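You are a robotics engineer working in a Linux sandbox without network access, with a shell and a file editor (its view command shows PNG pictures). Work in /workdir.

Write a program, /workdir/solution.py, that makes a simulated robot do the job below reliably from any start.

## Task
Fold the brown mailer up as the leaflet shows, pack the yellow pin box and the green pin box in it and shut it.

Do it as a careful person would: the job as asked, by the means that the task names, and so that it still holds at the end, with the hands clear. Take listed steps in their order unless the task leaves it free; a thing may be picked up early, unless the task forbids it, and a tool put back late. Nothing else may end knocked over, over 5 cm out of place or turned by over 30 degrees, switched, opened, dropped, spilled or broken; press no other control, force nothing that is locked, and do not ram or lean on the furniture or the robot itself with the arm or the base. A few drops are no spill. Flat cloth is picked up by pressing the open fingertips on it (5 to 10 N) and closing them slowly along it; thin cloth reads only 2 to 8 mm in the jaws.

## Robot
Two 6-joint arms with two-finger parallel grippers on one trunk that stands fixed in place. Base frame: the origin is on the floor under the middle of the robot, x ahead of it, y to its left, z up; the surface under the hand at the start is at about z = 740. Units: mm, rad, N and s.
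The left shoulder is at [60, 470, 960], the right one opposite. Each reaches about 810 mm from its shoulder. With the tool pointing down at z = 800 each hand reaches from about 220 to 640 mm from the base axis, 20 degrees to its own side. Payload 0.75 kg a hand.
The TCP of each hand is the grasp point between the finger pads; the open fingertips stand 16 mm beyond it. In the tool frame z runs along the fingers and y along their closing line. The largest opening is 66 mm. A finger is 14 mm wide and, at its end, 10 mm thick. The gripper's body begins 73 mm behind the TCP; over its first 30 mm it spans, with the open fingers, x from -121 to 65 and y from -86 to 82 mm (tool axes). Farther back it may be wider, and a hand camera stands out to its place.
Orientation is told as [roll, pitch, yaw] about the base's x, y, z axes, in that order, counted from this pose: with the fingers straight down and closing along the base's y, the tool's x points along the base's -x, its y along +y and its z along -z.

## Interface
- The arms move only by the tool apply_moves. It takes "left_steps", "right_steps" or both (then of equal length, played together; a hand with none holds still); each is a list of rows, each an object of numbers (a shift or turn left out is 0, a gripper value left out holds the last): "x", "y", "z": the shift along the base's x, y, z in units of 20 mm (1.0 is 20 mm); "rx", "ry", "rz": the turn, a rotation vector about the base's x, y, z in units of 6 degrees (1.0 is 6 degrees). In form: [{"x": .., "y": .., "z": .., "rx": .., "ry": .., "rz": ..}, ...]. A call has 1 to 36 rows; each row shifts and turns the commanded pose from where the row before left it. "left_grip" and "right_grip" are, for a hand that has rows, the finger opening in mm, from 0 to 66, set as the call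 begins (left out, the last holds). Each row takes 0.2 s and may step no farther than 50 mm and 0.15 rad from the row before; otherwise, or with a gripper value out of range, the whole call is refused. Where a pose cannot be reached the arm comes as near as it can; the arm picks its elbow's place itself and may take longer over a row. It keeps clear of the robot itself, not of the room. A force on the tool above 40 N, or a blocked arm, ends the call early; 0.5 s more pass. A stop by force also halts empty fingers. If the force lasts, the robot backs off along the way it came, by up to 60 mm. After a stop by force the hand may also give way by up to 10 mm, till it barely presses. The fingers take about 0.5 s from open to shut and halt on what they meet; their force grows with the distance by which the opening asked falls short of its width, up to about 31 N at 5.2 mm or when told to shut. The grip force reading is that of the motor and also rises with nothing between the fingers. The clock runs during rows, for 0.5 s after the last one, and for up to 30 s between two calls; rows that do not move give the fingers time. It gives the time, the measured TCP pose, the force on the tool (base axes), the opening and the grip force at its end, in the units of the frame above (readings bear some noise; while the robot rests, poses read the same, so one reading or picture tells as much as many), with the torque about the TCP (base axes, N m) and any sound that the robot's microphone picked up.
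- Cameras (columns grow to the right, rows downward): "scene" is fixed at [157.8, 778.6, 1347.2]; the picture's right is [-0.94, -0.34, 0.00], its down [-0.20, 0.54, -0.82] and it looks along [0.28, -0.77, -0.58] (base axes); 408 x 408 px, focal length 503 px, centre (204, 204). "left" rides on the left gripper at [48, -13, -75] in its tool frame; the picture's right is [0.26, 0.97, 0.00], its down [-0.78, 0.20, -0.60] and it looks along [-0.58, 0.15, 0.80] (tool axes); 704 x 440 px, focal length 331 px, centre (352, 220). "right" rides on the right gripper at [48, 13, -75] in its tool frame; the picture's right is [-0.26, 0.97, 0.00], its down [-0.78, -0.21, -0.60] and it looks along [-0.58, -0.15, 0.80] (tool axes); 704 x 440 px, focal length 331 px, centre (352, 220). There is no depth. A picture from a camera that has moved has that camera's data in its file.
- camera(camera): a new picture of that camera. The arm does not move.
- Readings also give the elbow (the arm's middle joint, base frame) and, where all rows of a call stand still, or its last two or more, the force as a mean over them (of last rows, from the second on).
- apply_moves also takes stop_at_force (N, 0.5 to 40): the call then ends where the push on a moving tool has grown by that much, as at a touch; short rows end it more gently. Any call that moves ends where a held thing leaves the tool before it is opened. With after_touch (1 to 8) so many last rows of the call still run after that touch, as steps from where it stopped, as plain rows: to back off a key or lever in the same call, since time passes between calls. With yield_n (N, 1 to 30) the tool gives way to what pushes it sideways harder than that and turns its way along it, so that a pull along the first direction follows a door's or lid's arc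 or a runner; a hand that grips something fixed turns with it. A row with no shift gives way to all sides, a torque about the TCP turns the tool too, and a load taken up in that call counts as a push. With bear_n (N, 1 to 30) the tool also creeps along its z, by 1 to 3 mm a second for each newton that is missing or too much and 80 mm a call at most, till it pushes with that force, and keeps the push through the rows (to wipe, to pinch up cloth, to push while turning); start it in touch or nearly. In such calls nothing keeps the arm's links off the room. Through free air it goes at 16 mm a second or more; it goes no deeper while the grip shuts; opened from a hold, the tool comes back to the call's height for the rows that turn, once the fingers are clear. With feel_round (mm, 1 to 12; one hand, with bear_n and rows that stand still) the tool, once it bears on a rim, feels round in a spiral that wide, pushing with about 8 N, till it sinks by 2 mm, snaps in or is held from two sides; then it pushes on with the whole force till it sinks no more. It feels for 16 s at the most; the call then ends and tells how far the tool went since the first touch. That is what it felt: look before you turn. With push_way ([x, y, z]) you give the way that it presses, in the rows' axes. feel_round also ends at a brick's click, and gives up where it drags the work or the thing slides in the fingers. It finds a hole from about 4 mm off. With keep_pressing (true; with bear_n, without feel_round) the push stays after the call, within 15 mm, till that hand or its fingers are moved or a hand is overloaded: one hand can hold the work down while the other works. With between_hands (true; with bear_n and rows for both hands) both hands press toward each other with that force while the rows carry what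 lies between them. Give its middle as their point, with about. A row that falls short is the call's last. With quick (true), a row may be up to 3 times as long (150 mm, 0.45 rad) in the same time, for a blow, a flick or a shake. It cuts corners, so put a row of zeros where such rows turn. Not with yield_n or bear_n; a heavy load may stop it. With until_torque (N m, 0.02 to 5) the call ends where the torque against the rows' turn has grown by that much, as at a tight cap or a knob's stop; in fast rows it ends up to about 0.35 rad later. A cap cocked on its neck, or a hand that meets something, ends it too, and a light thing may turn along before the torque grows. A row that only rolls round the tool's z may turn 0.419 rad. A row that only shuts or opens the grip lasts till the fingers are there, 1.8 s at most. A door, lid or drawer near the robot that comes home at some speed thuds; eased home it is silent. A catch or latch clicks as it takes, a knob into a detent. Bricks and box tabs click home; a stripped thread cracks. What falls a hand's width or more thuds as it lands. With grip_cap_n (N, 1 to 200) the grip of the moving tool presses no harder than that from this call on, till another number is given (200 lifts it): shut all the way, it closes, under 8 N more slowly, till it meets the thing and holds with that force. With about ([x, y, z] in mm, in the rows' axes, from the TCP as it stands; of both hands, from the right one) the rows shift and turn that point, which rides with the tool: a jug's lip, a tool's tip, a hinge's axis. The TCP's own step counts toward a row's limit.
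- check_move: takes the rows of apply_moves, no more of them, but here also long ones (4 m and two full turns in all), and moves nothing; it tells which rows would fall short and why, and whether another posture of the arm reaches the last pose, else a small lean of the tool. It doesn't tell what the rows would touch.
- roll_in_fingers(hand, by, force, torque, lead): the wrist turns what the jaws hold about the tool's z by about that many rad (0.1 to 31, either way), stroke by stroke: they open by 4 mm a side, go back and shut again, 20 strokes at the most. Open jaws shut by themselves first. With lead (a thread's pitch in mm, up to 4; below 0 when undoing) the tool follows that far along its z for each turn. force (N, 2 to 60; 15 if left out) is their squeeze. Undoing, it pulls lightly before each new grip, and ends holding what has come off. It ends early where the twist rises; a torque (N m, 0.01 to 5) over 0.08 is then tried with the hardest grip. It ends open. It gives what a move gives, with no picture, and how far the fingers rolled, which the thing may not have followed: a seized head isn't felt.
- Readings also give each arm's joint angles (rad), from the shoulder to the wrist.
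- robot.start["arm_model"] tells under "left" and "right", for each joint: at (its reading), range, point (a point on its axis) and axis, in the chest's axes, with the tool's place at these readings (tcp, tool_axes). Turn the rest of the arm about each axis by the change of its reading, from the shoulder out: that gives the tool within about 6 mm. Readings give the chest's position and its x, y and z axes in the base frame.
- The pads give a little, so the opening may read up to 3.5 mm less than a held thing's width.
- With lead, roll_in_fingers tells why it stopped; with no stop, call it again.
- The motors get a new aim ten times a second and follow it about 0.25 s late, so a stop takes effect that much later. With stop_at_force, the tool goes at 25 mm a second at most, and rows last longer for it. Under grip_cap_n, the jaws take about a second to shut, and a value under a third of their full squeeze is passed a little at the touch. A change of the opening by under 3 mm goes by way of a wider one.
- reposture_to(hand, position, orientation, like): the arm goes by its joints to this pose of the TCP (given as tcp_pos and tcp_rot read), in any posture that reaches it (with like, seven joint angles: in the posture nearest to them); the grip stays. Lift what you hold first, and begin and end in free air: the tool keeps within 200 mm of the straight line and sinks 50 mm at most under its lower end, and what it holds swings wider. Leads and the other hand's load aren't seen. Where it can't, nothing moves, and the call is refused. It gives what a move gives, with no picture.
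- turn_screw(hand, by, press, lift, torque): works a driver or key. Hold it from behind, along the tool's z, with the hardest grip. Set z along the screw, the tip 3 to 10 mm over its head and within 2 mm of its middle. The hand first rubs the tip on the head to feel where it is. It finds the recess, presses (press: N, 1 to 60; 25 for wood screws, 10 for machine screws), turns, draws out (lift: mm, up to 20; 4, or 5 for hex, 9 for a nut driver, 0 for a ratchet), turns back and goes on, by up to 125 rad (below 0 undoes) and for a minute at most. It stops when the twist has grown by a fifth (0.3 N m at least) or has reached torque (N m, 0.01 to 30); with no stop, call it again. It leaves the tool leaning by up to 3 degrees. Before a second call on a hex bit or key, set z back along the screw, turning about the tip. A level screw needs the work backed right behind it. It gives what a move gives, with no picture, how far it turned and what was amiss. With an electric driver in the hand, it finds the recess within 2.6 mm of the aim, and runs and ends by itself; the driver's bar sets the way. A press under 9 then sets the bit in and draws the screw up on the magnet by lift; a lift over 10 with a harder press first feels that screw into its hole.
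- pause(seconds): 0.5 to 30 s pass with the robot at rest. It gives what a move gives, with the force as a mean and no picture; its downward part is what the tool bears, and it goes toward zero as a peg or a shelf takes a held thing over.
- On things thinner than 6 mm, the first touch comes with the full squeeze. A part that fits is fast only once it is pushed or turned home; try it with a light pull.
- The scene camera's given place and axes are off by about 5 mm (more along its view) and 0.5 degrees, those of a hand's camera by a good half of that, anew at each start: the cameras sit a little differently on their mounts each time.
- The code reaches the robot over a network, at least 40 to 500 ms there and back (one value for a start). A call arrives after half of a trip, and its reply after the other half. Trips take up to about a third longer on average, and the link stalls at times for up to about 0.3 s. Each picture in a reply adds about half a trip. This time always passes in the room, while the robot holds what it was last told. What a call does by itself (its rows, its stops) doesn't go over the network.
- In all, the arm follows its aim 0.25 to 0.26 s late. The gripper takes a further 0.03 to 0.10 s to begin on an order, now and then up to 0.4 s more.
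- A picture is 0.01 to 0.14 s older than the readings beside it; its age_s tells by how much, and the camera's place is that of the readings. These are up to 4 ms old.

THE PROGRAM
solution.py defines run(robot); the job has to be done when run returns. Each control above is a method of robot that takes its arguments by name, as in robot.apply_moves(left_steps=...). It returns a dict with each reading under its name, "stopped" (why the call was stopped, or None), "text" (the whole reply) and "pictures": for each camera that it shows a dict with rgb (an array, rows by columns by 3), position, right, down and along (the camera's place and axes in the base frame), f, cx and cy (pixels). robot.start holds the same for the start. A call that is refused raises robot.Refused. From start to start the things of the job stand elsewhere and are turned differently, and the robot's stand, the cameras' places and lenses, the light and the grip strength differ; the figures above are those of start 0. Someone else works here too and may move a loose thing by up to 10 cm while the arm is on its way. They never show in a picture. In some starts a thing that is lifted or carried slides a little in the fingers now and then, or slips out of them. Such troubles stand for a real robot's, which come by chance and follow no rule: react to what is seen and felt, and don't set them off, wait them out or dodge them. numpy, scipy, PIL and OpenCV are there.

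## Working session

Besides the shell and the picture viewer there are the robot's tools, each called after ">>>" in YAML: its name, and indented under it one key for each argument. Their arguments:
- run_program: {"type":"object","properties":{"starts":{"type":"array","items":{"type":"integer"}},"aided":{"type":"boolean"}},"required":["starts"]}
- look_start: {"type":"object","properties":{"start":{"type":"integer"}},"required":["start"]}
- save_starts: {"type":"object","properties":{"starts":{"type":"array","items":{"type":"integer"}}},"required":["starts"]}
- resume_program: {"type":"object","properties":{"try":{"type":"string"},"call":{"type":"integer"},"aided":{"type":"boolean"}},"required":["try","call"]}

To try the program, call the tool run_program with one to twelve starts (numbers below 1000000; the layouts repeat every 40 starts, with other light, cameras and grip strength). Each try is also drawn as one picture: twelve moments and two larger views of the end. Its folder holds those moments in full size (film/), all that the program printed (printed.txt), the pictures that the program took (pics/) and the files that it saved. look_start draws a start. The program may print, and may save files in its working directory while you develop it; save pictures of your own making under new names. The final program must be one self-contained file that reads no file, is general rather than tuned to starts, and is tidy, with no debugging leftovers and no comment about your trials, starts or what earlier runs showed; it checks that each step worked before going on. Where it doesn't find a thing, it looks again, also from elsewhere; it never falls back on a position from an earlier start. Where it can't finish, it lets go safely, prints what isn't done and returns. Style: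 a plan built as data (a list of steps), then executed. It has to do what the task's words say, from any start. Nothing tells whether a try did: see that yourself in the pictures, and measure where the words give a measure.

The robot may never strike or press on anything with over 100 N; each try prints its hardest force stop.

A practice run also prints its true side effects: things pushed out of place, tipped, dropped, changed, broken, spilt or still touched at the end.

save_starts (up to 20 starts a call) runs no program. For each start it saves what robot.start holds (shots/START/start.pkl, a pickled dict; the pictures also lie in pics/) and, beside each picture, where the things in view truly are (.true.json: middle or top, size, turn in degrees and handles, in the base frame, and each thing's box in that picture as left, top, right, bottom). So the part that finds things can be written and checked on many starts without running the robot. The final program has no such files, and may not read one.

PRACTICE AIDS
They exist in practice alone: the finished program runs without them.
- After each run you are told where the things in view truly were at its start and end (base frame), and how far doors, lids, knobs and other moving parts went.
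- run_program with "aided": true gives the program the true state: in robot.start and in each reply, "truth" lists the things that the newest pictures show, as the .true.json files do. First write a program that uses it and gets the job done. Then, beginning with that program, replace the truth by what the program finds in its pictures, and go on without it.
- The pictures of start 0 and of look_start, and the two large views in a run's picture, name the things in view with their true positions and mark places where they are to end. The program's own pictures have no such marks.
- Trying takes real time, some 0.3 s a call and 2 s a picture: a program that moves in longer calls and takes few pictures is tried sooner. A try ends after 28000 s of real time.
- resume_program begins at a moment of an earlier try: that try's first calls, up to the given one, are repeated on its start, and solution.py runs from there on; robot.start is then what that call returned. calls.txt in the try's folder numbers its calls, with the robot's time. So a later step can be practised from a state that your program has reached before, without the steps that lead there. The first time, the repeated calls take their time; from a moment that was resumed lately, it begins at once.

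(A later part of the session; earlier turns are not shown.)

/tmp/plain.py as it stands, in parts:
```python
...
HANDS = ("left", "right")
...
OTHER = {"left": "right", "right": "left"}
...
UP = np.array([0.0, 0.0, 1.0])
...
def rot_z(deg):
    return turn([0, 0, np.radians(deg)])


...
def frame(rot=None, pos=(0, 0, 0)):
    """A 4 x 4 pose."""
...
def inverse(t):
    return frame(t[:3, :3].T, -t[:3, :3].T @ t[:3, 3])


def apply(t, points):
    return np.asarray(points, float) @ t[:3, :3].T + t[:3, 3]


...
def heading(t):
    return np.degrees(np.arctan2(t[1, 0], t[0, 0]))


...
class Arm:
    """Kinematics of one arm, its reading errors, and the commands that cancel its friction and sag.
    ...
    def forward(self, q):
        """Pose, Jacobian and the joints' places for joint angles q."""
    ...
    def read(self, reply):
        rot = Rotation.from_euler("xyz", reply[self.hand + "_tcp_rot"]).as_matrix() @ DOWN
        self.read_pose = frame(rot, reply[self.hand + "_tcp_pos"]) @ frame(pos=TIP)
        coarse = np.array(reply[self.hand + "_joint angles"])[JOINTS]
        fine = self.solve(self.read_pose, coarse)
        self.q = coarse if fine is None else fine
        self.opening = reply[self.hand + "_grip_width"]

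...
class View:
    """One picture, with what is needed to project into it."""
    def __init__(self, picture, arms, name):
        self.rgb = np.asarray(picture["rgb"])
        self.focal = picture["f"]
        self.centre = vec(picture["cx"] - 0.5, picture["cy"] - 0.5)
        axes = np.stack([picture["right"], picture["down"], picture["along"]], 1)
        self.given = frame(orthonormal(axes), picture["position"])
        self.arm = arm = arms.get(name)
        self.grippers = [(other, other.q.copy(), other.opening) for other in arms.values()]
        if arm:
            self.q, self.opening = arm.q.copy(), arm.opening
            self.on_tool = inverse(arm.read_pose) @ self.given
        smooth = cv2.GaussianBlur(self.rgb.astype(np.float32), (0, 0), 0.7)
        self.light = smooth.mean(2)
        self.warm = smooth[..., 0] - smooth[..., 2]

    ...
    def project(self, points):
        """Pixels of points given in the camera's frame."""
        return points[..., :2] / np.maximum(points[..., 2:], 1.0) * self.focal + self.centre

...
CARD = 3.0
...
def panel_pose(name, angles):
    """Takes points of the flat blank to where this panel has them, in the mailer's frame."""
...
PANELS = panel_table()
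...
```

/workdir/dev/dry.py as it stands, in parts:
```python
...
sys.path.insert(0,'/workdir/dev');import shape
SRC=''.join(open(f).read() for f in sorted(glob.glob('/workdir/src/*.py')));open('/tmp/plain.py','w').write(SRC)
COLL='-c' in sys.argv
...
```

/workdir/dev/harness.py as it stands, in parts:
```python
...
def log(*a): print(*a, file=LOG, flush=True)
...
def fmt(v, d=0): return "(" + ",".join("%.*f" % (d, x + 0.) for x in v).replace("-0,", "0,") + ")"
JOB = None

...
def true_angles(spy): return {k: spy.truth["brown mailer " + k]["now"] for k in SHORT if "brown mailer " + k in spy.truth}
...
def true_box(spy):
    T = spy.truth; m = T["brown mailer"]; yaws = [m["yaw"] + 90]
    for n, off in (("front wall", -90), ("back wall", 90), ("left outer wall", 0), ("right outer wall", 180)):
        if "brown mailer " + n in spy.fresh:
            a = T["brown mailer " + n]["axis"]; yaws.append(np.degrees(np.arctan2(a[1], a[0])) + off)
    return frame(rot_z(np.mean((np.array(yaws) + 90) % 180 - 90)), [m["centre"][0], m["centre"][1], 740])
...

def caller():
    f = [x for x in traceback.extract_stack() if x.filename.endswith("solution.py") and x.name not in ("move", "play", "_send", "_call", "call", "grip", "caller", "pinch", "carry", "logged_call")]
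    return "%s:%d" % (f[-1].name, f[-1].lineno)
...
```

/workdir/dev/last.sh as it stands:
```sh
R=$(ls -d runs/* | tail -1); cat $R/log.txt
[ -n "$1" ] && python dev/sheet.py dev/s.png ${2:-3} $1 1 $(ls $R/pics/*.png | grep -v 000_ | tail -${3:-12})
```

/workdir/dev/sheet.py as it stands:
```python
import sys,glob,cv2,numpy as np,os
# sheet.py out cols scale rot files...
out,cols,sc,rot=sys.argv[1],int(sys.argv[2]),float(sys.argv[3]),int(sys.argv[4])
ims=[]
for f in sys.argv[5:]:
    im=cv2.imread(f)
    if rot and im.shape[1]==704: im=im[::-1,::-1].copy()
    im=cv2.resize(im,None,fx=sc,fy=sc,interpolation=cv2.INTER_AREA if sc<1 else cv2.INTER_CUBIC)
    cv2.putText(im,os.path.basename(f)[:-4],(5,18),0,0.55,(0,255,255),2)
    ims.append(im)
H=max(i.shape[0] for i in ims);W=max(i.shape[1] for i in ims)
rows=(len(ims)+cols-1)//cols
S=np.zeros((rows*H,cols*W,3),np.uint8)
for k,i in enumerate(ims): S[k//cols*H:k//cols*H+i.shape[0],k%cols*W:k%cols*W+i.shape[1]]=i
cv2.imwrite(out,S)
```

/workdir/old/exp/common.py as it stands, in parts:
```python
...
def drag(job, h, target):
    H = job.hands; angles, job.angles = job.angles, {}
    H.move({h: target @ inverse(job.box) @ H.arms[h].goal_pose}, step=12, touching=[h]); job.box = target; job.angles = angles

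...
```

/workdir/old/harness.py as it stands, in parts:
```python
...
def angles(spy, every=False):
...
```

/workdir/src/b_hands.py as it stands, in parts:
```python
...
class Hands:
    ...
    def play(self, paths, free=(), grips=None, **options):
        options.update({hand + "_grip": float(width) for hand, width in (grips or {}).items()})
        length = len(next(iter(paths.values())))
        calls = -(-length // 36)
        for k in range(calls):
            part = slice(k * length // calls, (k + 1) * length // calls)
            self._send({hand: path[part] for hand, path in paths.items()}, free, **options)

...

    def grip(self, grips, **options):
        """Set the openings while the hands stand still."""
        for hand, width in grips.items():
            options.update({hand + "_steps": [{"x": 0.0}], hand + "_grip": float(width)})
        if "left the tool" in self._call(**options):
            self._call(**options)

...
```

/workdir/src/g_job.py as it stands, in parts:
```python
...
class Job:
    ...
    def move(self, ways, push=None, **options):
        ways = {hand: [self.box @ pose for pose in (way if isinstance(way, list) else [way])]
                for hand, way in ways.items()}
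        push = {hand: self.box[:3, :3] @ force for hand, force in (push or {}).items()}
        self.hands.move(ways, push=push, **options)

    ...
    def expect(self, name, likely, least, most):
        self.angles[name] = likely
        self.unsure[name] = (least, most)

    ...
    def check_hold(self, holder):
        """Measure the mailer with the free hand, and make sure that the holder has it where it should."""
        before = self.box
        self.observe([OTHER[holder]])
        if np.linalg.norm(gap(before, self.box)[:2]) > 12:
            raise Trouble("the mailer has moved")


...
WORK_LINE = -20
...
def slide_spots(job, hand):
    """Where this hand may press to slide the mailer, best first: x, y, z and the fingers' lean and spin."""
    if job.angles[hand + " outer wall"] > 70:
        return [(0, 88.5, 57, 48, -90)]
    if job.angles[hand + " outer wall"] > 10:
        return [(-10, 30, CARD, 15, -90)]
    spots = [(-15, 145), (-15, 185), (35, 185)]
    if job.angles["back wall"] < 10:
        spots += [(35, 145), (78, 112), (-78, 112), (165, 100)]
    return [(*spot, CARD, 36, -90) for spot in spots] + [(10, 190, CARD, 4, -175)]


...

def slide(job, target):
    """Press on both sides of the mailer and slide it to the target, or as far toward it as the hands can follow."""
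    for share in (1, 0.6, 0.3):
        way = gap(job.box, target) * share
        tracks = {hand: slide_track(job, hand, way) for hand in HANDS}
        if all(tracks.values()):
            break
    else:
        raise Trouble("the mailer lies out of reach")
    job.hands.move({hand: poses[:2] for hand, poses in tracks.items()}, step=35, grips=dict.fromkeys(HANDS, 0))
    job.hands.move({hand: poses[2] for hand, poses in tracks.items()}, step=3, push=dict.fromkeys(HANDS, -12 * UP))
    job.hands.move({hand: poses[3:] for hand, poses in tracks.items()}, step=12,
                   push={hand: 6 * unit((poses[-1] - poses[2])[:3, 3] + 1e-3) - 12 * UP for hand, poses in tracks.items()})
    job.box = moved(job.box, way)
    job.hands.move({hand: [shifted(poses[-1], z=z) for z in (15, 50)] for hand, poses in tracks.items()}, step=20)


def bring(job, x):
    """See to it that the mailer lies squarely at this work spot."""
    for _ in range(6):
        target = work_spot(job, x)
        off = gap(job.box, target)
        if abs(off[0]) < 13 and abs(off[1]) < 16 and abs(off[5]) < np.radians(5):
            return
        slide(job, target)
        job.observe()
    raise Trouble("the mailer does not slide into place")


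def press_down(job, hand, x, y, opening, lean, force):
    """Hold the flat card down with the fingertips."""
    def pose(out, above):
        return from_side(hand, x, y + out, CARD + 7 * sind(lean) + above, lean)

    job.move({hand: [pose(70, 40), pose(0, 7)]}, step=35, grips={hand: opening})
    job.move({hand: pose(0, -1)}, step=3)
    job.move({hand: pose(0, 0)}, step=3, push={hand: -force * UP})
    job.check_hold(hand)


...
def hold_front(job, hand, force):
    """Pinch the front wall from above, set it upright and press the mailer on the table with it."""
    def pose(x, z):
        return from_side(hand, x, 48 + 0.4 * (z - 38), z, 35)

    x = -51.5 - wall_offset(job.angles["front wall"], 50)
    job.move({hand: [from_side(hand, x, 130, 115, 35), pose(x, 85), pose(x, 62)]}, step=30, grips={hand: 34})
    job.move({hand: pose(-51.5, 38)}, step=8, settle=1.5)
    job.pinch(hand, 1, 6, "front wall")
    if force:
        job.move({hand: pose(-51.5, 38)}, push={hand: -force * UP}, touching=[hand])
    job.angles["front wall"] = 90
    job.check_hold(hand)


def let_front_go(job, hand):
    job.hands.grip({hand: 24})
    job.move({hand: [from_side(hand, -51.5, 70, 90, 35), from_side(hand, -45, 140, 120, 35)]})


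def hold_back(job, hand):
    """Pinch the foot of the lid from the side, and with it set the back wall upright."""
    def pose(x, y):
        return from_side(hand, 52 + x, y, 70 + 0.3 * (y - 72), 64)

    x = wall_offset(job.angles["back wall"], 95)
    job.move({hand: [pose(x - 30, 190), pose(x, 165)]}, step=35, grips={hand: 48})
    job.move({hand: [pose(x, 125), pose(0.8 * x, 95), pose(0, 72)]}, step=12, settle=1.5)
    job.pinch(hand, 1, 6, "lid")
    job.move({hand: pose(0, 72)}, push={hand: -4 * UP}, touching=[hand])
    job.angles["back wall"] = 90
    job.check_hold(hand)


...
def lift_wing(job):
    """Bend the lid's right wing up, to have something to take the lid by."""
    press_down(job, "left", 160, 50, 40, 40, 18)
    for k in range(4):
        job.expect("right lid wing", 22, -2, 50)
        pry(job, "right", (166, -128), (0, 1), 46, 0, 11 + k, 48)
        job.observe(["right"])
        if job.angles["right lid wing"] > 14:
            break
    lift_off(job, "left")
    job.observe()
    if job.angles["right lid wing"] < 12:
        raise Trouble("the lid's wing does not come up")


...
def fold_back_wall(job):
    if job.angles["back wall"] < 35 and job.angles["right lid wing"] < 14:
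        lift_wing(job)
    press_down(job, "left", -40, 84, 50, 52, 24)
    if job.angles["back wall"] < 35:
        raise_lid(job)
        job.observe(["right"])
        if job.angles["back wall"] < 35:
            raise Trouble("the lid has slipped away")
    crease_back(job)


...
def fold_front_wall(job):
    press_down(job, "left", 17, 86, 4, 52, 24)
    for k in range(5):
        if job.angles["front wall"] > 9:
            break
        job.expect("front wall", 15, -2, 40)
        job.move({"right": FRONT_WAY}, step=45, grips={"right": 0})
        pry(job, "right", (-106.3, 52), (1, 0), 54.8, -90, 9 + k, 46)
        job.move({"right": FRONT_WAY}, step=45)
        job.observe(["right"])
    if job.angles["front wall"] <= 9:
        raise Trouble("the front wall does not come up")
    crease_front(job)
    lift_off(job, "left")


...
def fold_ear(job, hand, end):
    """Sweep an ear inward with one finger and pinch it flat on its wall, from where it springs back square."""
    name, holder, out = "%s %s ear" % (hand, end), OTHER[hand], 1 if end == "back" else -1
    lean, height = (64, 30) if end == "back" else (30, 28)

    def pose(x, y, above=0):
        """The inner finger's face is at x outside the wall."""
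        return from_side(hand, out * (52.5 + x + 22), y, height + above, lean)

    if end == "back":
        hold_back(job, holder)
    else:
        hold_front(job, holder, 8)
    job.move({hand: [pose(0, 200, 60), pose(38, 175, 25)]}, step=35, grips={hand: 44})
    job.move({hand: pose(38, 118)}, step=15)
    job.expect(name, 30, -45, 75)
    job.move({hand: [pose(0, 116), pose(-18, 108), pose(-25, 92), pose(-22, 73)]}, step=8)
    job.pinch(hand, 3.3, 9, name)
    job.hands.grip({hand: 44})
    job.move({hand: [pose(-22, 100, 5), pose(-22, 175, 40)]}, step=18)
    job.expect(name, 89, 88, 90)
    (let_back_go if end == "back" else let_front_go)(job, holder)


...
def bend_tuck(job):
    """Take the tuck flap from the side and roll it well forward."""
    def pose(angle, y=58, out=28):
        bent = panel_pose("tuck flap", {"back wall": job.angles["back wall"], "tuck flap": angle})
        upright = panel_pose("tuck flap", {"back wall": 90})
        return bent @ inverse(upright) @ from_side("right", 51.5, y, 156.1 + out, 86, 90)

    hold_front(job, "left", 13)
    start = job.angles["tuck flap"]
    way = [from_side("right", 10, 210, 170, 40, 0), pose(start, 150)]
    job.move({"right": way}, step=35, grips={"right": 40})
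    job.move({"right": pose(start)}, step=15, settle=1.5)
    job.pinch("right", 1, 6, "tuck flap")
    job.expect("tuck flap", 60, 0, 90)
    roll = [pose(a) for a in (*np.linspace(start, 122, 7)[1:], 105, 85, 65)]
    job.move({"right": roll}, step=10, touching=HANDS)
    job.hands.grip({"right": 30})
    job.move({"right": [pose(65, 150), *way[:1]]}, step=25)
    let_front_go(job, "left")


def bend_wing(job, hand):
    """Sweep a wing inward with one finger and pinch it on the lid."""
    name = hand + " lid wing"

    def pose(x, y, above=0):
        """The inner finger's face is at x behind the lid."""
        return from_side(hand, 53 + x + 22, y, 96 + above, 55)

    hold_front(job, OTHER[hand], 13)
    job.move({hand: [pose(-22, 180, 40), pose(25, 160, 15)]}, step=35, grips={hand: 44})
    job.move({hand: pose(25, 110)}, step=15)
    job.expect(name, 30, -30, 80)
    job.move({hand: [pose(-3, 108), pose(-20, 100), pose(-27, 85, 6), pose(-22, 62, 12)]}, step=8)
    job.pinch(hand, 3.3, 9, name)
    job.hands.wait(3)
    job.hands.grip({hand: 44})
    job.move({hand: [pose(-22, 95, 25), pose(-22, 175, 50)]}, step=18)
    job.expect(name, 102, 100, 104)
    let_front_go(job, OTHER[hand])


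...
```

```bash
cd /workdir && python - <<'E'
s=open('src/b_hands.py').read()
s=s.replace('''    def grip(self, grips, **options):''','''    def bear(self, hand, force):
        """Lean on what the hand touches or holds, without moving it."""
        arm = self.arms[hand]
        arm.push = np.array(force, float)
        arm.slip = np.clip(arm.slip + arm.push @ arm.forward(arm.goal)[1][:3] / 200, -1, 1)
        self.play({hand: [arm.goal] * 2})

    def grip(self, grips, **options):''')
open('src/b_hands.py','w').write(s)
s=open('src/g_job.py').read()
s=s.replace('''    job.move({hand: pose(0, -1)}, step=3)
    job.move({hand: pose(0, 0)}, step=3, push={hand: -force * UP})
    job.check_hold(hand)''','''    job.move({hand: pose(0, 0)}, step=3)
    job.hands.bear(hand, -force * UP)
    job.check_hold(hand)''')
s=s.replace('''        job.move({hand: pose(-51.5, 38)}, push={hand: -force * UP}, touching=[hand])
''','''        job.hands.bear(hand, -force * UP)
''')
s=s.replace('''    job.move({hand: pose(0, 72)}, push={hand: -4 * UP}, touching=[hand])
''','''    job.hands.bear(hand, -4 * UP)
''')
s=s.replace('''    if job.angles[hand + " outer wall"] > 70:
        return [(0, 88.5, 57, 48, -90)]
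    if job.angles[hand + " outer wall"] > 10:
        return [(-10, 30, CARD, 15, -90)]
''','')
s=s.replace('''def bring(job, x):''','''def drag(job, target):
    """Take the mailer by its front wall and move it to the target."""
    hand = "left" if job.box[1, 3] > WORK_LINE - 10 else "right"
    hold_front(job, hand, 0)
    held = inverse(job.box) @ job.arms[hand].goal_pose
    job.hands.move({hand: target @ held}, step=10, touching=[hand])
    job.box = job.arms[hand].pose @ inverse(held)
    job.box = frame(rot_z(heading(job.box)), (*job.box[:2, 3], target[2, 3]))
    let_front_go(job, hand)


def bring(job, x):''')
s=s.replace('''        slide(job, target)
''','''        flat = all(job.angles[hand + " outer wall"] < 10 for hand in HANDS)
        (slide if flat else drag)(job, target)
''')
s=s.replace('''    job.move({hand: [pose(0, 200, 60), pose(38, 175, 25)]}, step=35, grips={hand: 44})
    job.move({hand: pose(38, 118)}, step=15)
    job.expect(name, 30, -45, 75)
    job.move({hand: [pose(0, 116), pose(-18, 108), pose(-25, 92), pose(-22, 73)]}, step=8)''','''    job.move({hand: [pose(0, 200, 60), pose(58, 170, 25)]}, step=35, grips={hand: 44})
    job.move({hand: pose(58, 110)}, step=15)
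    job.expect(name, 30, -45, 75)
    job.move({hand: [pose(28, 110), pose(0, 116), pose(-18, 108), pose(-25, 92), pose(-22, 73)]}, step=8)''')
s=s.replace('press_down(job, "left", -40, 84, 50, 52, 24)','press_down(job, "left", -40, 84, 50, 52, 19)').replace('press_down(job, "left", 17, 86, 4, 52, 24)','press_down(job, "left", 17, 86, 4, 52, 19)').replace('press_down(job, "left", 160, 50, 40, 40, 18)','press_down(job, "left", 160, 50, 40, 40, 15)').replace('hold_front(job, "left", 13)','hold_front(job, "left", 10)').replace('hold_front(job, OTHER[hand], 13)','hold_front(job, OTHER[hand], 10)').replace('hold_front(job, holder, 8)','hold_front(job, holder, 6)')
open('src/g_job.py','w').write(s)
E
python dev/dry.py -c 38; awk -F'[# ]' '$2>=91 && $2<=157' runs/060_start5/log.txt | cut -c1-150 | sed 's/lbe=-13 rbe=-13 lw=-1[34]//'
```

```text
38 ok t608 n277 parky[312. 270.] parkg[ 312. -280.] 
WARN crease_back:934 {'r:rw': -4}
WARN slide:746 {'l:lbe': -4, 'r:rbe': -4}
WARN bear:328 {'r:L': -4, 'r:rw': -4, 'l:L': -3, 'l:lw': -4, 'r:F': -3, 'l:F': -3}
WARN fold_side_wall:1065 {'l:F': -3, 'r:F': -3, 'r:rt': -1, 'r:ri': -2}
WARN fold_side_wall:1067 {'l:F': -3, 'r:F': -3, 'r:rt': -1, 'r:ri': 0}
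WARN fold_side_wall:1073 {'r:rfe': -4, 'l:lfe': -4}
WARN fold_side_wall:1075 {'r:rfe': -2, 'l:lfe': -2}
WARN drag:757 {'l:F': -4}
WARN bend_tuck:1106 {'r:rw': -4}
WARN hold_front:805 {'l:lw': -4}
WARN let_front_go:815 {'l:lw': -1}
WARN shut_lid:1155 {'l:B': -4}
WARN shut_lid:1159 {'l:B': -3, 'r:F': 0}
#92 slide:741 L(-16,142,16) e(-2,2,1) F(-8,7,6) w0 R(33,-181,17) e(-2,-2,2) F(-5,-5,6) w0 | ?B=87  M=(304,-31,741)/-7/0
#93 slide:742 L(-16,142,7) e(-2,3,0) F(-15,18,25) w0 R(32,-182,7) e(-3,-2,-0) F(-11,-12,20) w0 | ?B=87  M=(304,-31,742)/-7/0
#94 slide:743 L(71,163,7) e(1,0,0) F(-15,4,13) w0 R(162,-149,6) e(1,-3,-1) F(-13,-6,11) w0 | B=81  M=(365,-27,742)/8/0
#95 slide:746 L(-15,140,55) e(0,0,-2) F(0,0,-9) w0 R(35,-179,58) e(0,1,1) F(6,2,-9) w0 | B=81  M=(366,-27,742)/8/0
#96 observe:683 L(-20,215,139) e(0,0,-1) F(12,-7,-6) w66 R(-22,-215,138) e(-2,0,-2) F(12,4,-6) w66 | ?B=81  M=(366,-27,742)/8/0
#99 slide:741 L(-14,139,16) e(2,0,1) F(-3,6,6) w0 R(-14,-139,17) e(0,0,1) F(-6,-3,6) w0 | ?B=81  M=(366,-27,742)/8/0
#100 slide:742 L(-15,140,8) e(1,1,1) F(-4,11,16) w0 R(-16,-141,7) e(-1,-1,0) F(-13,-7,18) w0 | ?B=81  M=(366,-27,742)/8/0
#101 slide:743 L(49,144,8) e(0,0,1) F(-14,7,14) w0 R(13,-135,7) e(3,-2,0) F(-13,-5,13) w0 | ?B=81  M=(409,-17,742)/1/0
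#102 slide:746 L(-13,137,58) e(2,-2,1) F(7,-5,-8) w0 R(-13,-138,57) e(2,2,-0) F(4,2,-9) w0 | ?B=81  M=(409,-17,742)/1/0
#103 observe:683 L(-22,215,140) e(-2,0,-0) F(11,-7,-5) w66 R(-19,-214,141) e(1,1,1) F(11,5,-4) w66 | ?B=81  M=(409,-17,742)/1/0
#106 press_down:766 L(17,87,15) e(0,1,-0) F(-10,8,7) w5 | B=80 L=-2 lbe=-13 ?rbe=-13 lw=-14 M=(409,-17,742)/1/0
#107 press_down:767 L(17,84,10) e(0,-2,3) F(-10,6,10) w5 | B=80 L=-2 lbe=-13 ?rbe=-13 lw=-14 M=(409,-18,741)/1/0
#108 press_down:768 L(14,84,9) e(-3,-2,1) F(10,-9,9) w5 | B=80 L=-2 lbe=-13 ?rbe=-13 lw=-14 M=(409,-18,741)/1/0
#110 fold_front_wall:986 R(-105,-151,100) e(0,-1,-0) F(-7,-11,-0) w0 | B=80 L=-2 lbe=-13 ?rbe=-13 lw=-14 M=(409,-17,741)/1/0
#111 pry:836 R(-126,51,40) e(-1,-1,0) F(-8,-17,2) w0 | B=80 L=-2  M=(409,-17,741)/1/0
#112 pry:837 R(-121,52,3) e(2,0,-1) F(-6,-11,8) w0 | B=80 L=-2 lbe=-13 ?rbe=-13 lw=-13 M=(409,-17,741)/1/0
#113 pry:838 R(-121,53,3) e(1,1,5) F(-11,-22,14) w0 | B=80 L=-2 lbe=-13 ?rbe=-13 lw=-13 M=(409,-17,741)/1/0
#114 pry:839 R(-113,50,4) e(2,-2,1) F(-15,-19,6) w0 | B=80 L=-2 lbe=-13 ?rbe=-13 lw=-13 M=(409,-17,741)/1/0
#115 pry:843 R(-106,51,16) e(4,-1,-3) F(0,11,-12) w0 | F=12 B=80 L=-2 lbe=-13 ?rbe=-13 lw=-13 M=(415,-15,743)/2/1
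#116 pry:844 R(-79,46,45) e(16,-6,2) F(-10,-18,3) w0 | B=80 L=-2 lbe=-13 ?rbe=-13 lw=-13 M=(418,-16,741)/3/0
#117 pry:846 R(-94,53,72) e(2,1,2) F(1,0,-8) w0 | B=80 L=-2  M=(418,-16,741)/3/0
#118 fold_front_wall:988 R(-105,-150,100) e(0,0,-0) F(8,11,-3) w0 | B=80 L=-2 lbe=-13 ?rbe=-13 lw=-13 M=(418,-16,741)/3/0
#119 observe:683 R(-25,-215,139) e(-1,-1,-1) F(-10,-2,1) w66 | B=80 L=-2 lbe=-13 ?rbe=-13 lw=-13 M=(418,-16,741)/3/0
#121 fold_front_wall:986 R(-105,-151,100) e(0,-1,-0) F(-9,-10,1) w0 | B=80 L=-2 lbe=-13 ?rbe=-13 lw=-13 M=(418,-15,741)/3/0
#122 pry:836 R(-125,49,40) e(0,-3,0) F(-10,-18,3) w0 | B=80 L=-2  M=(418,-15,741)/3/0
#123 pry:837 R(-123,52,4) e(0,0,-0) F(-10,-17,3) w0 | B=80 L=-2 lbe=-13 ?rbe=-13 lw=-13 M=(418,-15,741)/3/0
#124 pry:838 R(-122,53,3) e(-1,1,5) F(-13,-19,14) w0 | B=80 L=-2 lbe=-13 ?rbe=-13 lw=-13 M=(418,-15,741)/3/0
#125 pry:839 R(-113,49,3) e(2,-3,1) F(-19,-22,8) w0 | B=80 L=-2 lbe=-13 ?rbe=-13 lw=-13 M=(418,-15,741)/3/0
#126 pry:843 R(-91,49,24) e(18,-3,5) F(-1,1,-8) w0 | B=80 L=-2 lbe=-13 ?rbe=-13 lw=-13 M=(424,-12,741)/3/0
#127 pry:844 R(-77,43,42) e(17,-9,-0) F(-14,-20,2) w0 | B=80 L=-2 lbe=-13 ?rbe=-13 lw=-13 M=(424,-12,741)/3/0
#128 pry:846 R(-92,54,69) e(1,2,2) F(0,0,-7) w0 | B=80 L=-2 lbe=-13 ?rbe=-13 lw=-13 M=(424,-12,741)/3/0
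#129 fold_front_wall:988 R(-105,-151,102) e(0,-1,2) F(11,11,-3) w0 | B=80 L=-2 lbe=-13 ?rbe=-13 lw=-13 M=(424,-12,741)/3/0
#130 observe:683 R(-31,-214,140) e(0,0,-0) F(-11,-1,2) w66 | B=80 L=-2 lbe=-13 ?rbe=-13 lw=-13 M=(424,-12,741)/3/0
#132 fold_front_wall:986 R(-104,-151,99) e(1,-1,-1) F(-5,-7,1) w0 | B=80 L=-2 lbe=-13 ?rbe=-13 lw=-13 M=(424,-12,741)/3/0
#133 pry:836 R(-126,50,39) e(-2,-2,-1) F(-9,-18,2) w0 | B=80 L=-2  M=(424,-12,741)/3/0
#134 pry:837 R(-123,52,4) e(0,0,0) F(-11,-17,5) w0 | B=80 L=-2 lbe=-13 ?rbe=-13 lw=-13 M=(424,-12,741)/3/0
#135 pry:838 R(-122,52,3) e(0,0,5) F(-14,-23,15) w0 | B=80 L=-2 lbe=-13 ?rbe=-13 lw=-13 M=(423,-12,741)/3/0
#136 pry:839 R(-113,50,3) e(2,-2,0) F(-20,-23,8) w0 | B=80 L=-2 lbe=-13 ?rbe=-13 lw=-13 M=(424,-12,742)/3/0
#137 pry:843 R(-105,52,16) e(5,0,-3) F(-6,5,-12) w0 | F=13 B=80 L=-2 lbe=-13 ?rbe=-13 lw=-13 M=(429,-10,743)/3/1
#138 pry:844 R(-94,50,37) e(1,-2,-6) F(-19,-15,1) w0 | F=38 B=80 L=-2 lbe=-13 ?rbe=-13 lw=-13 M=(431,-9,741)/4/0
#139 pry:846 R(-109,53,62) e(1,1,0) F(2,1,-8) w0 | F=15 B=80 L=-2  M=(431,-9,741)/4/0
#140 fold_front_wall:988 R(-103,-150,98) e(2,0,-2) F(10,11,-4) w0 | F=15 B=80 L=-2 lbe=-13 ?rbe=-13 lw=-13 M=(431,-9,741)/4/0
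#141 observe:683 R(-35,-213,140) e(-2,1,-0) F(-12,-2,2) w65 | F=15 B=80 L=-2 lbe=-13 ?rbe=-13 lw=-13 M=(431,-9,741)/4/0
#143 crease_front:960 R(-125,22,38) e(-1,-2,1) F(-8,-15,2) w0 | F=15 B=80 L=-2 lbe=-13 ?rbe=-13 lw=-13 M=(430,-9,741)/4/0
#144 crease_front:961 R(-121,24,4) e(-1,0,2) F(-12,-19,8) w0 | F=15 B=80 L=-2 lbe=-13 ?rbe=-13 lw=-13 M=(430,-9,741)/4/0
#145 crease_front:965 R(-112,24,4) e(2,0,1) F(-12,-15,6) w0 | F=15 B=80 L=-2 lbe=-13 ?rbe=-13 lw=-13 M=(430,-9,741)/4/0
#146 crease_front:969 R(-84,23,35) e(-1,-1,-3) F(-4,0,-5) w0 | F=56 B=80 L=-2 lbe=-13 ?rbe=-13 lw=-13 M=(434,-8,742)/5/0
#147 crease_front:969 R(-58,23,41) e(0,-1,-1) F(-15,-17,6) w0 | F=89 B=80 L=-2  M=(434,-8,741)/5/0
#148 crease_front:969 R(-36,22,33) e(1,-2,-2) F(-8,-8,8) w0 | F=122 B=80 L=-2 lfe=-8  M=(434,-8,741)/5/0
#149 crease_front:969 R(-26,23,24) e(-2,-1,2) F(-14,-16,16) w0 | F=142 B=80 L=-2 lfe=-56 rfe=-12  M=(434,-8,741)/5/0
#150 insist:859 R(-22,24,21) e(0,0,2) F(-15,-17,17) w0 | F=148 B=80 L=-2 lfe=-62 rfe=-30  M=(436,-7,741)/6/0
#152 crease_front:972 R(-75,25,75) e(0,1,-0) F(1,0,-7) w0 | F=93 B=80 L=-2 lfe=-38 rfe=-33 lbe=-13 ?rbe=-13 lw=-13 M=(437,-6,741)/7/0
#153 crease_front:974 R(-106,-149,100) e(-1,1,-0) F(9,10,-6) w0 | F=93 B=80 L=-2 lfe=-38 rfe=-33 lbe=-13 ?rbe=-13 lw=-13 M=(437,-6,741)/6/0
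#154 lift_off:775 L(1,174,61) e(-1,-1,-1) F(10,-7,-10) w5 | F=93 B=80 ?L=-2 lfe=-38 rfe=-33 lbe=-13 ?rbe=-13 lw=-13 M=(435,-5,741)/6/0
#155 observe:683 L(-12,216,140) e(2,-1,-0) F(-2,2,-9) w66 R(-44,-211,140) e(0,1,-0) F(-12,-2,2) w66 | ?F=93 ?B=80 ?L=-2 lfe=-38 rfe=-33 lbe=-13 rbe=-1
```

```bash
cd /workdir && cat > dev/rec.py <<'E'
# exec(open('dev/rec.py').read()) -> load(run) gives records with real View objects
import sys,pickle,glob,zlib,time,os,json
exec(compile(''.join(open(f).read() for f in sorted(glob.glob('/workdir/src/*.py'))),'/tmp/plain.py','exec'))
open('/tmp/plain.py','w').write(''.join(open(f).read() for f in sorted(glob.glob('/workdir/src/*.py'))))
np.set_printoptions(precision=1,suppress=True,linewidth=200)
_h=open('/workdir/dev/harness.py').read()
exec(_h[_h.index('SHORT ='):_h.index('def caller')]);exec(_h[_h.index('def fmt'):_h.index('JOB = None')])
def index(run):
    f=run+'/index.pkl'
    if not os.path.exists(f):
        pickle.dump({zlib.crc32(np.ascontiguousarray(cv2.imread(p)[...,::-1]).tobytes()):p for p in sorted(glob.glob(run+'/pics/*.png'))},open(f,'wb'))
    return pickle.load(open(f,'rb'))
class Rec:
    def __init__(s,d,idx,run): s.__dict__.update(d);s.idx=idx;s.states=d['views'];del s.views;s.run=run
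    def get(s):
        arms={}
        for h,d in s.arms.items(): a=arms[h]=Arm.__new__(Arm);a.__dict__.update(d)
        out=[]
        for d in s.states:
            v=View.__new__(View);v.__dict__.update(d);v.file=s.idx[d['sum']];v.arm=arms.get(d['hand'])
            v.grippers=[(arms[h],q,w) for h,q,w in d['grippers']]
            v.take(np.ascontiguousarray(cv2.imread(v.file)[...,::-1]));out.append(v)
        return out
    @property
    def tbox(s): return s.shift@true_box(s)
    @property
    def tang(s): return {**s.angles,**true_angles(s)}
def load(run,kind=None):
    run=run if '/' in run else '/workdir/runs/'+run;idx=index(run)
    return [Rec(d,idx,run) for d in map(pickle.loads,pickle.load(open(run+'/records.pkl','rb'))) if kind in(None,d['kind'])]
def draw(v,box,angles,col=(0,255,0),im=None):
    im=v.rgb[...,::-1].copy() if im is None else im;C=inverse(v.pose)@box
    for n,c in PANELS.items():
        P=apply(C@panel_pose(n,angles),np.c_[c,np.full(len(c),1.5)])
        if P[:,2].min()>5: cv2.polylines(im,[np.round(v.project(P)*16).astype(np.int32)],True,col,1,cv2.LINE_AA,4)
    return im
def sheet(ims,cols,out='/workdir/dev/s.png',sc=1,labels=None):
    ims=[cv2.resize(i[::-1,::-1] if i.shape[1]==704 else i,None,fx=sc,fy=sc,interpolation=cv2.INTER_AREA) for i in ims]
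    H=max(i.shape[0] for i in ims);W=max(i.shape[1] for i in ims);S=np.zeros((-(-len(ims)//cols)*H,cols*W,3),np.uint8)
    for k,i in enumerate(ims):
        if i.ndim==2: i=np.dstack([i]*3)
        i=i.copy()
        if labels: cv2.putText(i,str(labels[k]),(4,14),0,.5,(0,255,255),1)
        S[k//cols*H:k//cols*H+i.shape[0],k%cols*W:k%cols*W+i.shape[1]]=i
    cv2.imwrite(out,S)
E
python - <<'E'
s=open('/workdir/src/c_vision.py').read()
s=s.replace('''        self.rgb = np.asarray(picture["rgb"])
''','').replace('''        smooth = cv2.GaussianBlur(self.rgb.astype(np.float32), (0, 0), 0.7)
''','''        self.take(np.asarray(picture["rgb"]))

    def take(self, rgb):
        self.rgb = rgb
        smooth = cv2.GaussianBlur(self.rgb.astype(np.float32), (0, 0), 0.7)
''')
open('/workdir/src/c_vision.py','w').write(s)
E
cat > /tmp/t.py <<'E'
exec(open('dev/rec.py').read())
R=load('060_start38','mailer');print(len(R),[(r.n,len(r.states)) for r in R])
ims=[];L=[]
for n in (58,67,87,133,160,188,216,270,317,409,464,480):
    r=min(R,key=lambda r:abs(r.n-n));v=r.get()[-1];ims.append(draw(v,r.tbox,r.tang));L.append('%d %s'%(r.n,v.hand))
sheet(ims,3,sc=.75,labels=L)
E
python /tmp/t.py
```

```text
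45 [(41, 2), (58, 1), (67, 1), (71, 2), (75, 1), (87, 1), (101, 2), (108, 2), (115, 2), (119, 1), (133, 2), (140, 2), (147, 2), (154, 2), (158, 1), (169, 1), (186, 2), (193, 2), (200, 1), (211, 2), (216, 1), (228, 2), (235, 2), (241, 1), (252, 2), (257, 1), (268, 2), (275, 1), (286, 2), (290, 1), (315, 2), (322, 2), (326, 1), (354, 2), (361, 2), (368, 2), (387, 2), (407, 2), (414, 1), (427, 2), (432, 1), (444, 2), (450, 1), (462, 2), (480, 2)]
```

View /workdir/dev/s.png

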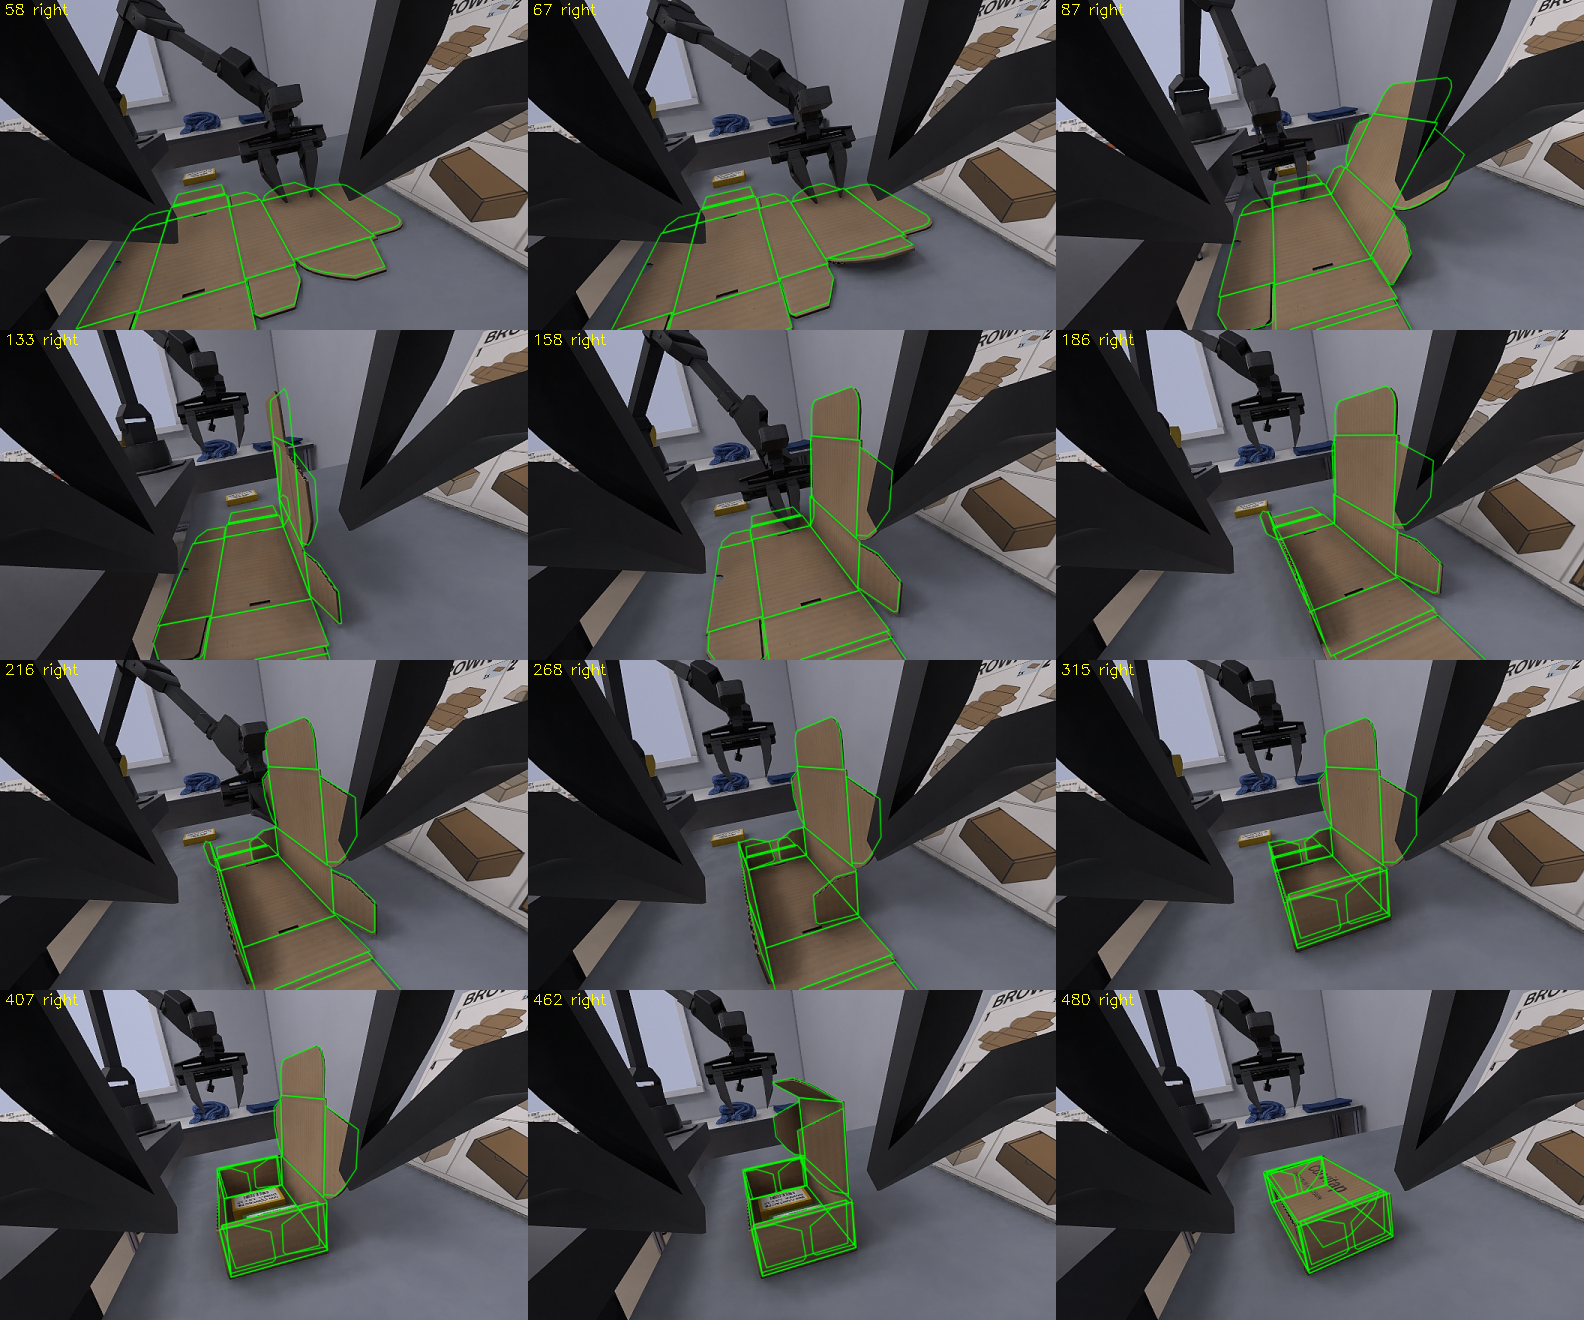

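```bash
cd /workdir && cat > /tmp/t.py <<'E'
exec(open('dev/rec.py').read())
ims=[];L=[]
for run,n,k in (('060_start5',91,0),('060_start5',181,1),('060_start22',156,0),('060_start22',382,1),('060_start38',387,0)):
    R=load(run,'mailer');r=min(R,key=lambda r:abs(r.n-n));v=r.get()[k]
    s=cv2.GaussianBlur(v.rgb.astype(np.float32),(0,0),.8);c=(s[...,0]-s[...,2])/(s.sum(2)+12);g=(s[...,1]-(s[...,0]+s[...,2])/2)/(s.sum(2)+12)
    ims+=[v.rgb[...,::-1].copy(),cv2.applyColorMap(np.clip(128+c*600,0,255).astype(np.uint8),cv2.COLORMAP_JET),cv2.applyColorMap(np.clip(128+g*1500,0,255).astype(np.uint8),cv2.COLORMAP_JET)];L+=['%s %d %s'%(run,r.n,v.hand)]*3
sheet(ims,3,sc=.7,labels=L)
E
python /tmp/t.py
```

```text
(no output)
```

View /workdir/dev/s.png

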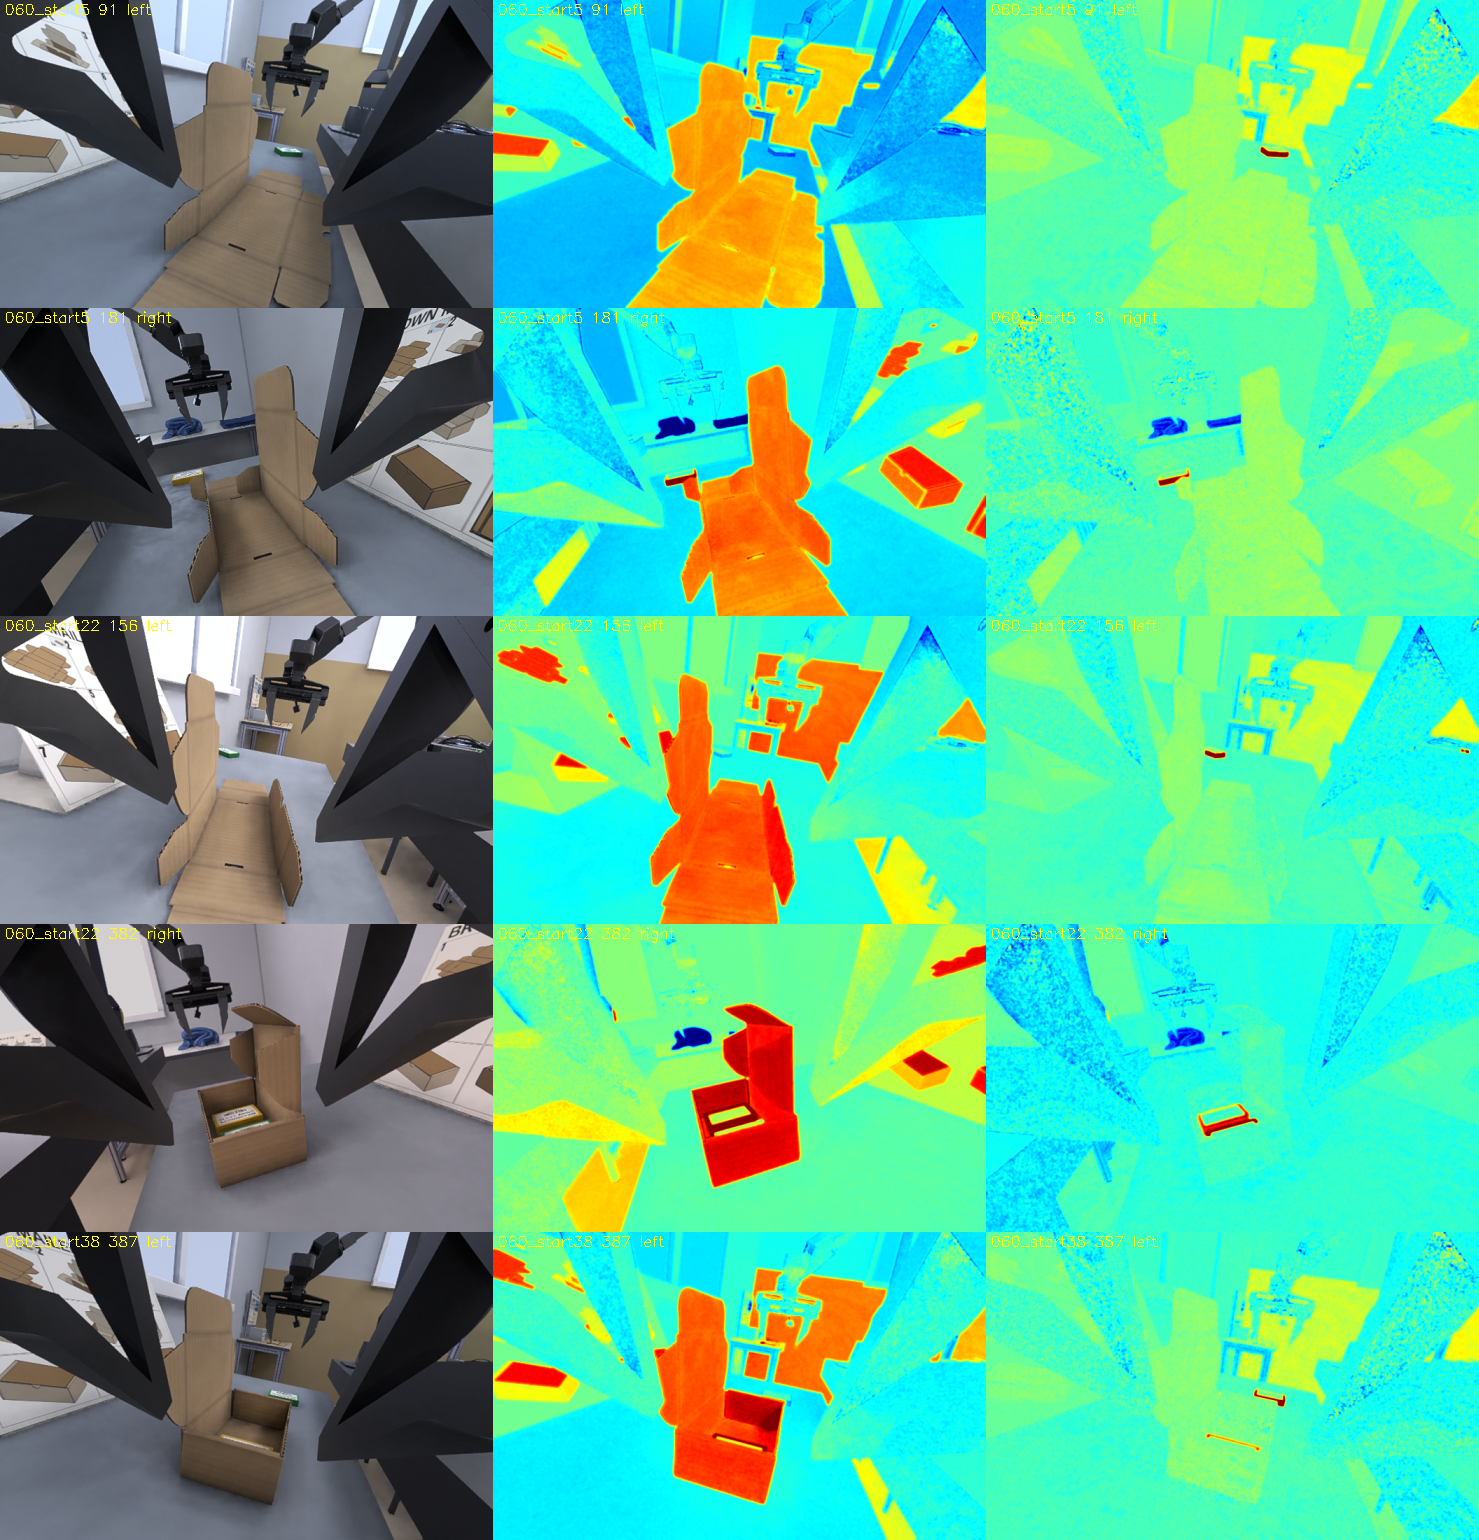

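```bash
cd /workdir && cat >> dev/rec.py <<'E'
def shot(S):
    st=pickle.load(open(f'/workdir/shots/{S}/start.pkl','rb'));arms={h:Arm(st,h) for h in HANDS}
    T={t['name']:t for c in('scene','left','right') for t in json.load(open(f'/workdir/shots/{S}/pics/000_{c}.true.json'))['things']}
    m=T['brown mailer'];box=frame(rot_z((m['yaw']+180)%180-90),[*m['centre'][:2],740])
    pins={n:frame(rot_z(T[n+' pin box']['yaw']),[*T[n+' pin box']['centre'][:2],740]) for n in('yellow','green')}
    return st,arms,T,box,pins
E
cat > /tmp/t.py <<'E'
exec(open('dev/rec.py').read())
np.set_printoptions(precision=2)
D={k:[] for k in('table','card','yellow','green','label')};Z=[]
for S in range(40):
    st,arms,T,box,pins=shot(S);Z.append(T['brown mailer']['centre'][2])
    for c in('scene','left','right'):
        v=View(st['pictures'][c],arms,c);s=cv2.GaussianBlur(v.rgb.astype(np.float32),(0,0),.7)+4
        U=np.dstack([np.log(s[...,0]/s[...,2]),np.log(s[...,1]/np.sqrt(s[...,0]*s[...,2])),np.log(s.mean(2))])
        def px(P): 
            p=np.round(v.project(apply(inverse(v.pose),P))).astype(int);ok=(p>=0).all(1)&(p[:,0]<s.shape[1])&(p[:,1]<s.shape[0]);u=U[p[ok,1],p[ok,0]];return u[u[:,2]>np.log(70)]
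        g=np.array([(x,y,3) for x in range(-30,200,4) for y in range(-50,50,4)]);cd=px(apply(box,g))
        g=np.array([(x,y,0) for x in range(150,250,4) for y in list(range(-280,-180,4))+list(range(180,280,4))]);g=apply(box,g);tb=px(g[g[:,0]<600])
        if len(cd)>200 and len(tb)>200:
            t=np.median(tb,0);D['table'].append(t);D['card'].append(np.median(cd,0)-t)
            for n,P in pins.items():
                q=px(apply(P,np.array([(x,y,16) for x in range(-50,50,2) for y in range(-40,40,2)])))-t
                if len(q)>500:
                    q=q[q[:,1]>.08]
                    if len(q)>30: D[n].append(np.median(q,0))
print(set(Z))
for k,d in D.items():
    if d: print(k,len(d),np.percentile(d,[0,5,50,95,100],axis=0).T)
E
python /tmp/t.py; python dev/sheet.py dev/s.png 3 0.7 1 shots/14/pics/000_{scene,left,right}.png shots/5/pics/000_{scene,left,right}.png
```

```text
{741.0}
table 109 [[-0.38 -0.25 -0.17 -0.05  0.06]
 [-0.06 -0.05 -0.02 -0.    0.01]
 [ 4.27  4.7   4.92  5.1   5.27]]
card 109 [[ 0.33  0.46  0.5   0.51  0.52]
 [ 0.03  0.04  0.04  0.05  0.06]
 [-0.22 -0.16 -0.05  0.09  0.6 ]]
yellow 74 [[ 0.47  0.6   0.9   1.42  1.88]
 [ 0.12  0.15  0.27  0.48  0.67]
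 [-0.4  -0.21 -0.    0.14  0.67]]
green 68 [[-0.16 -0.13 -0.04  0.05  0.08]
 [ 0.1   0.13  0.26  0.52  0.56]
 [-0.77 -0.38 -0.23  0.12  0.41]]
```

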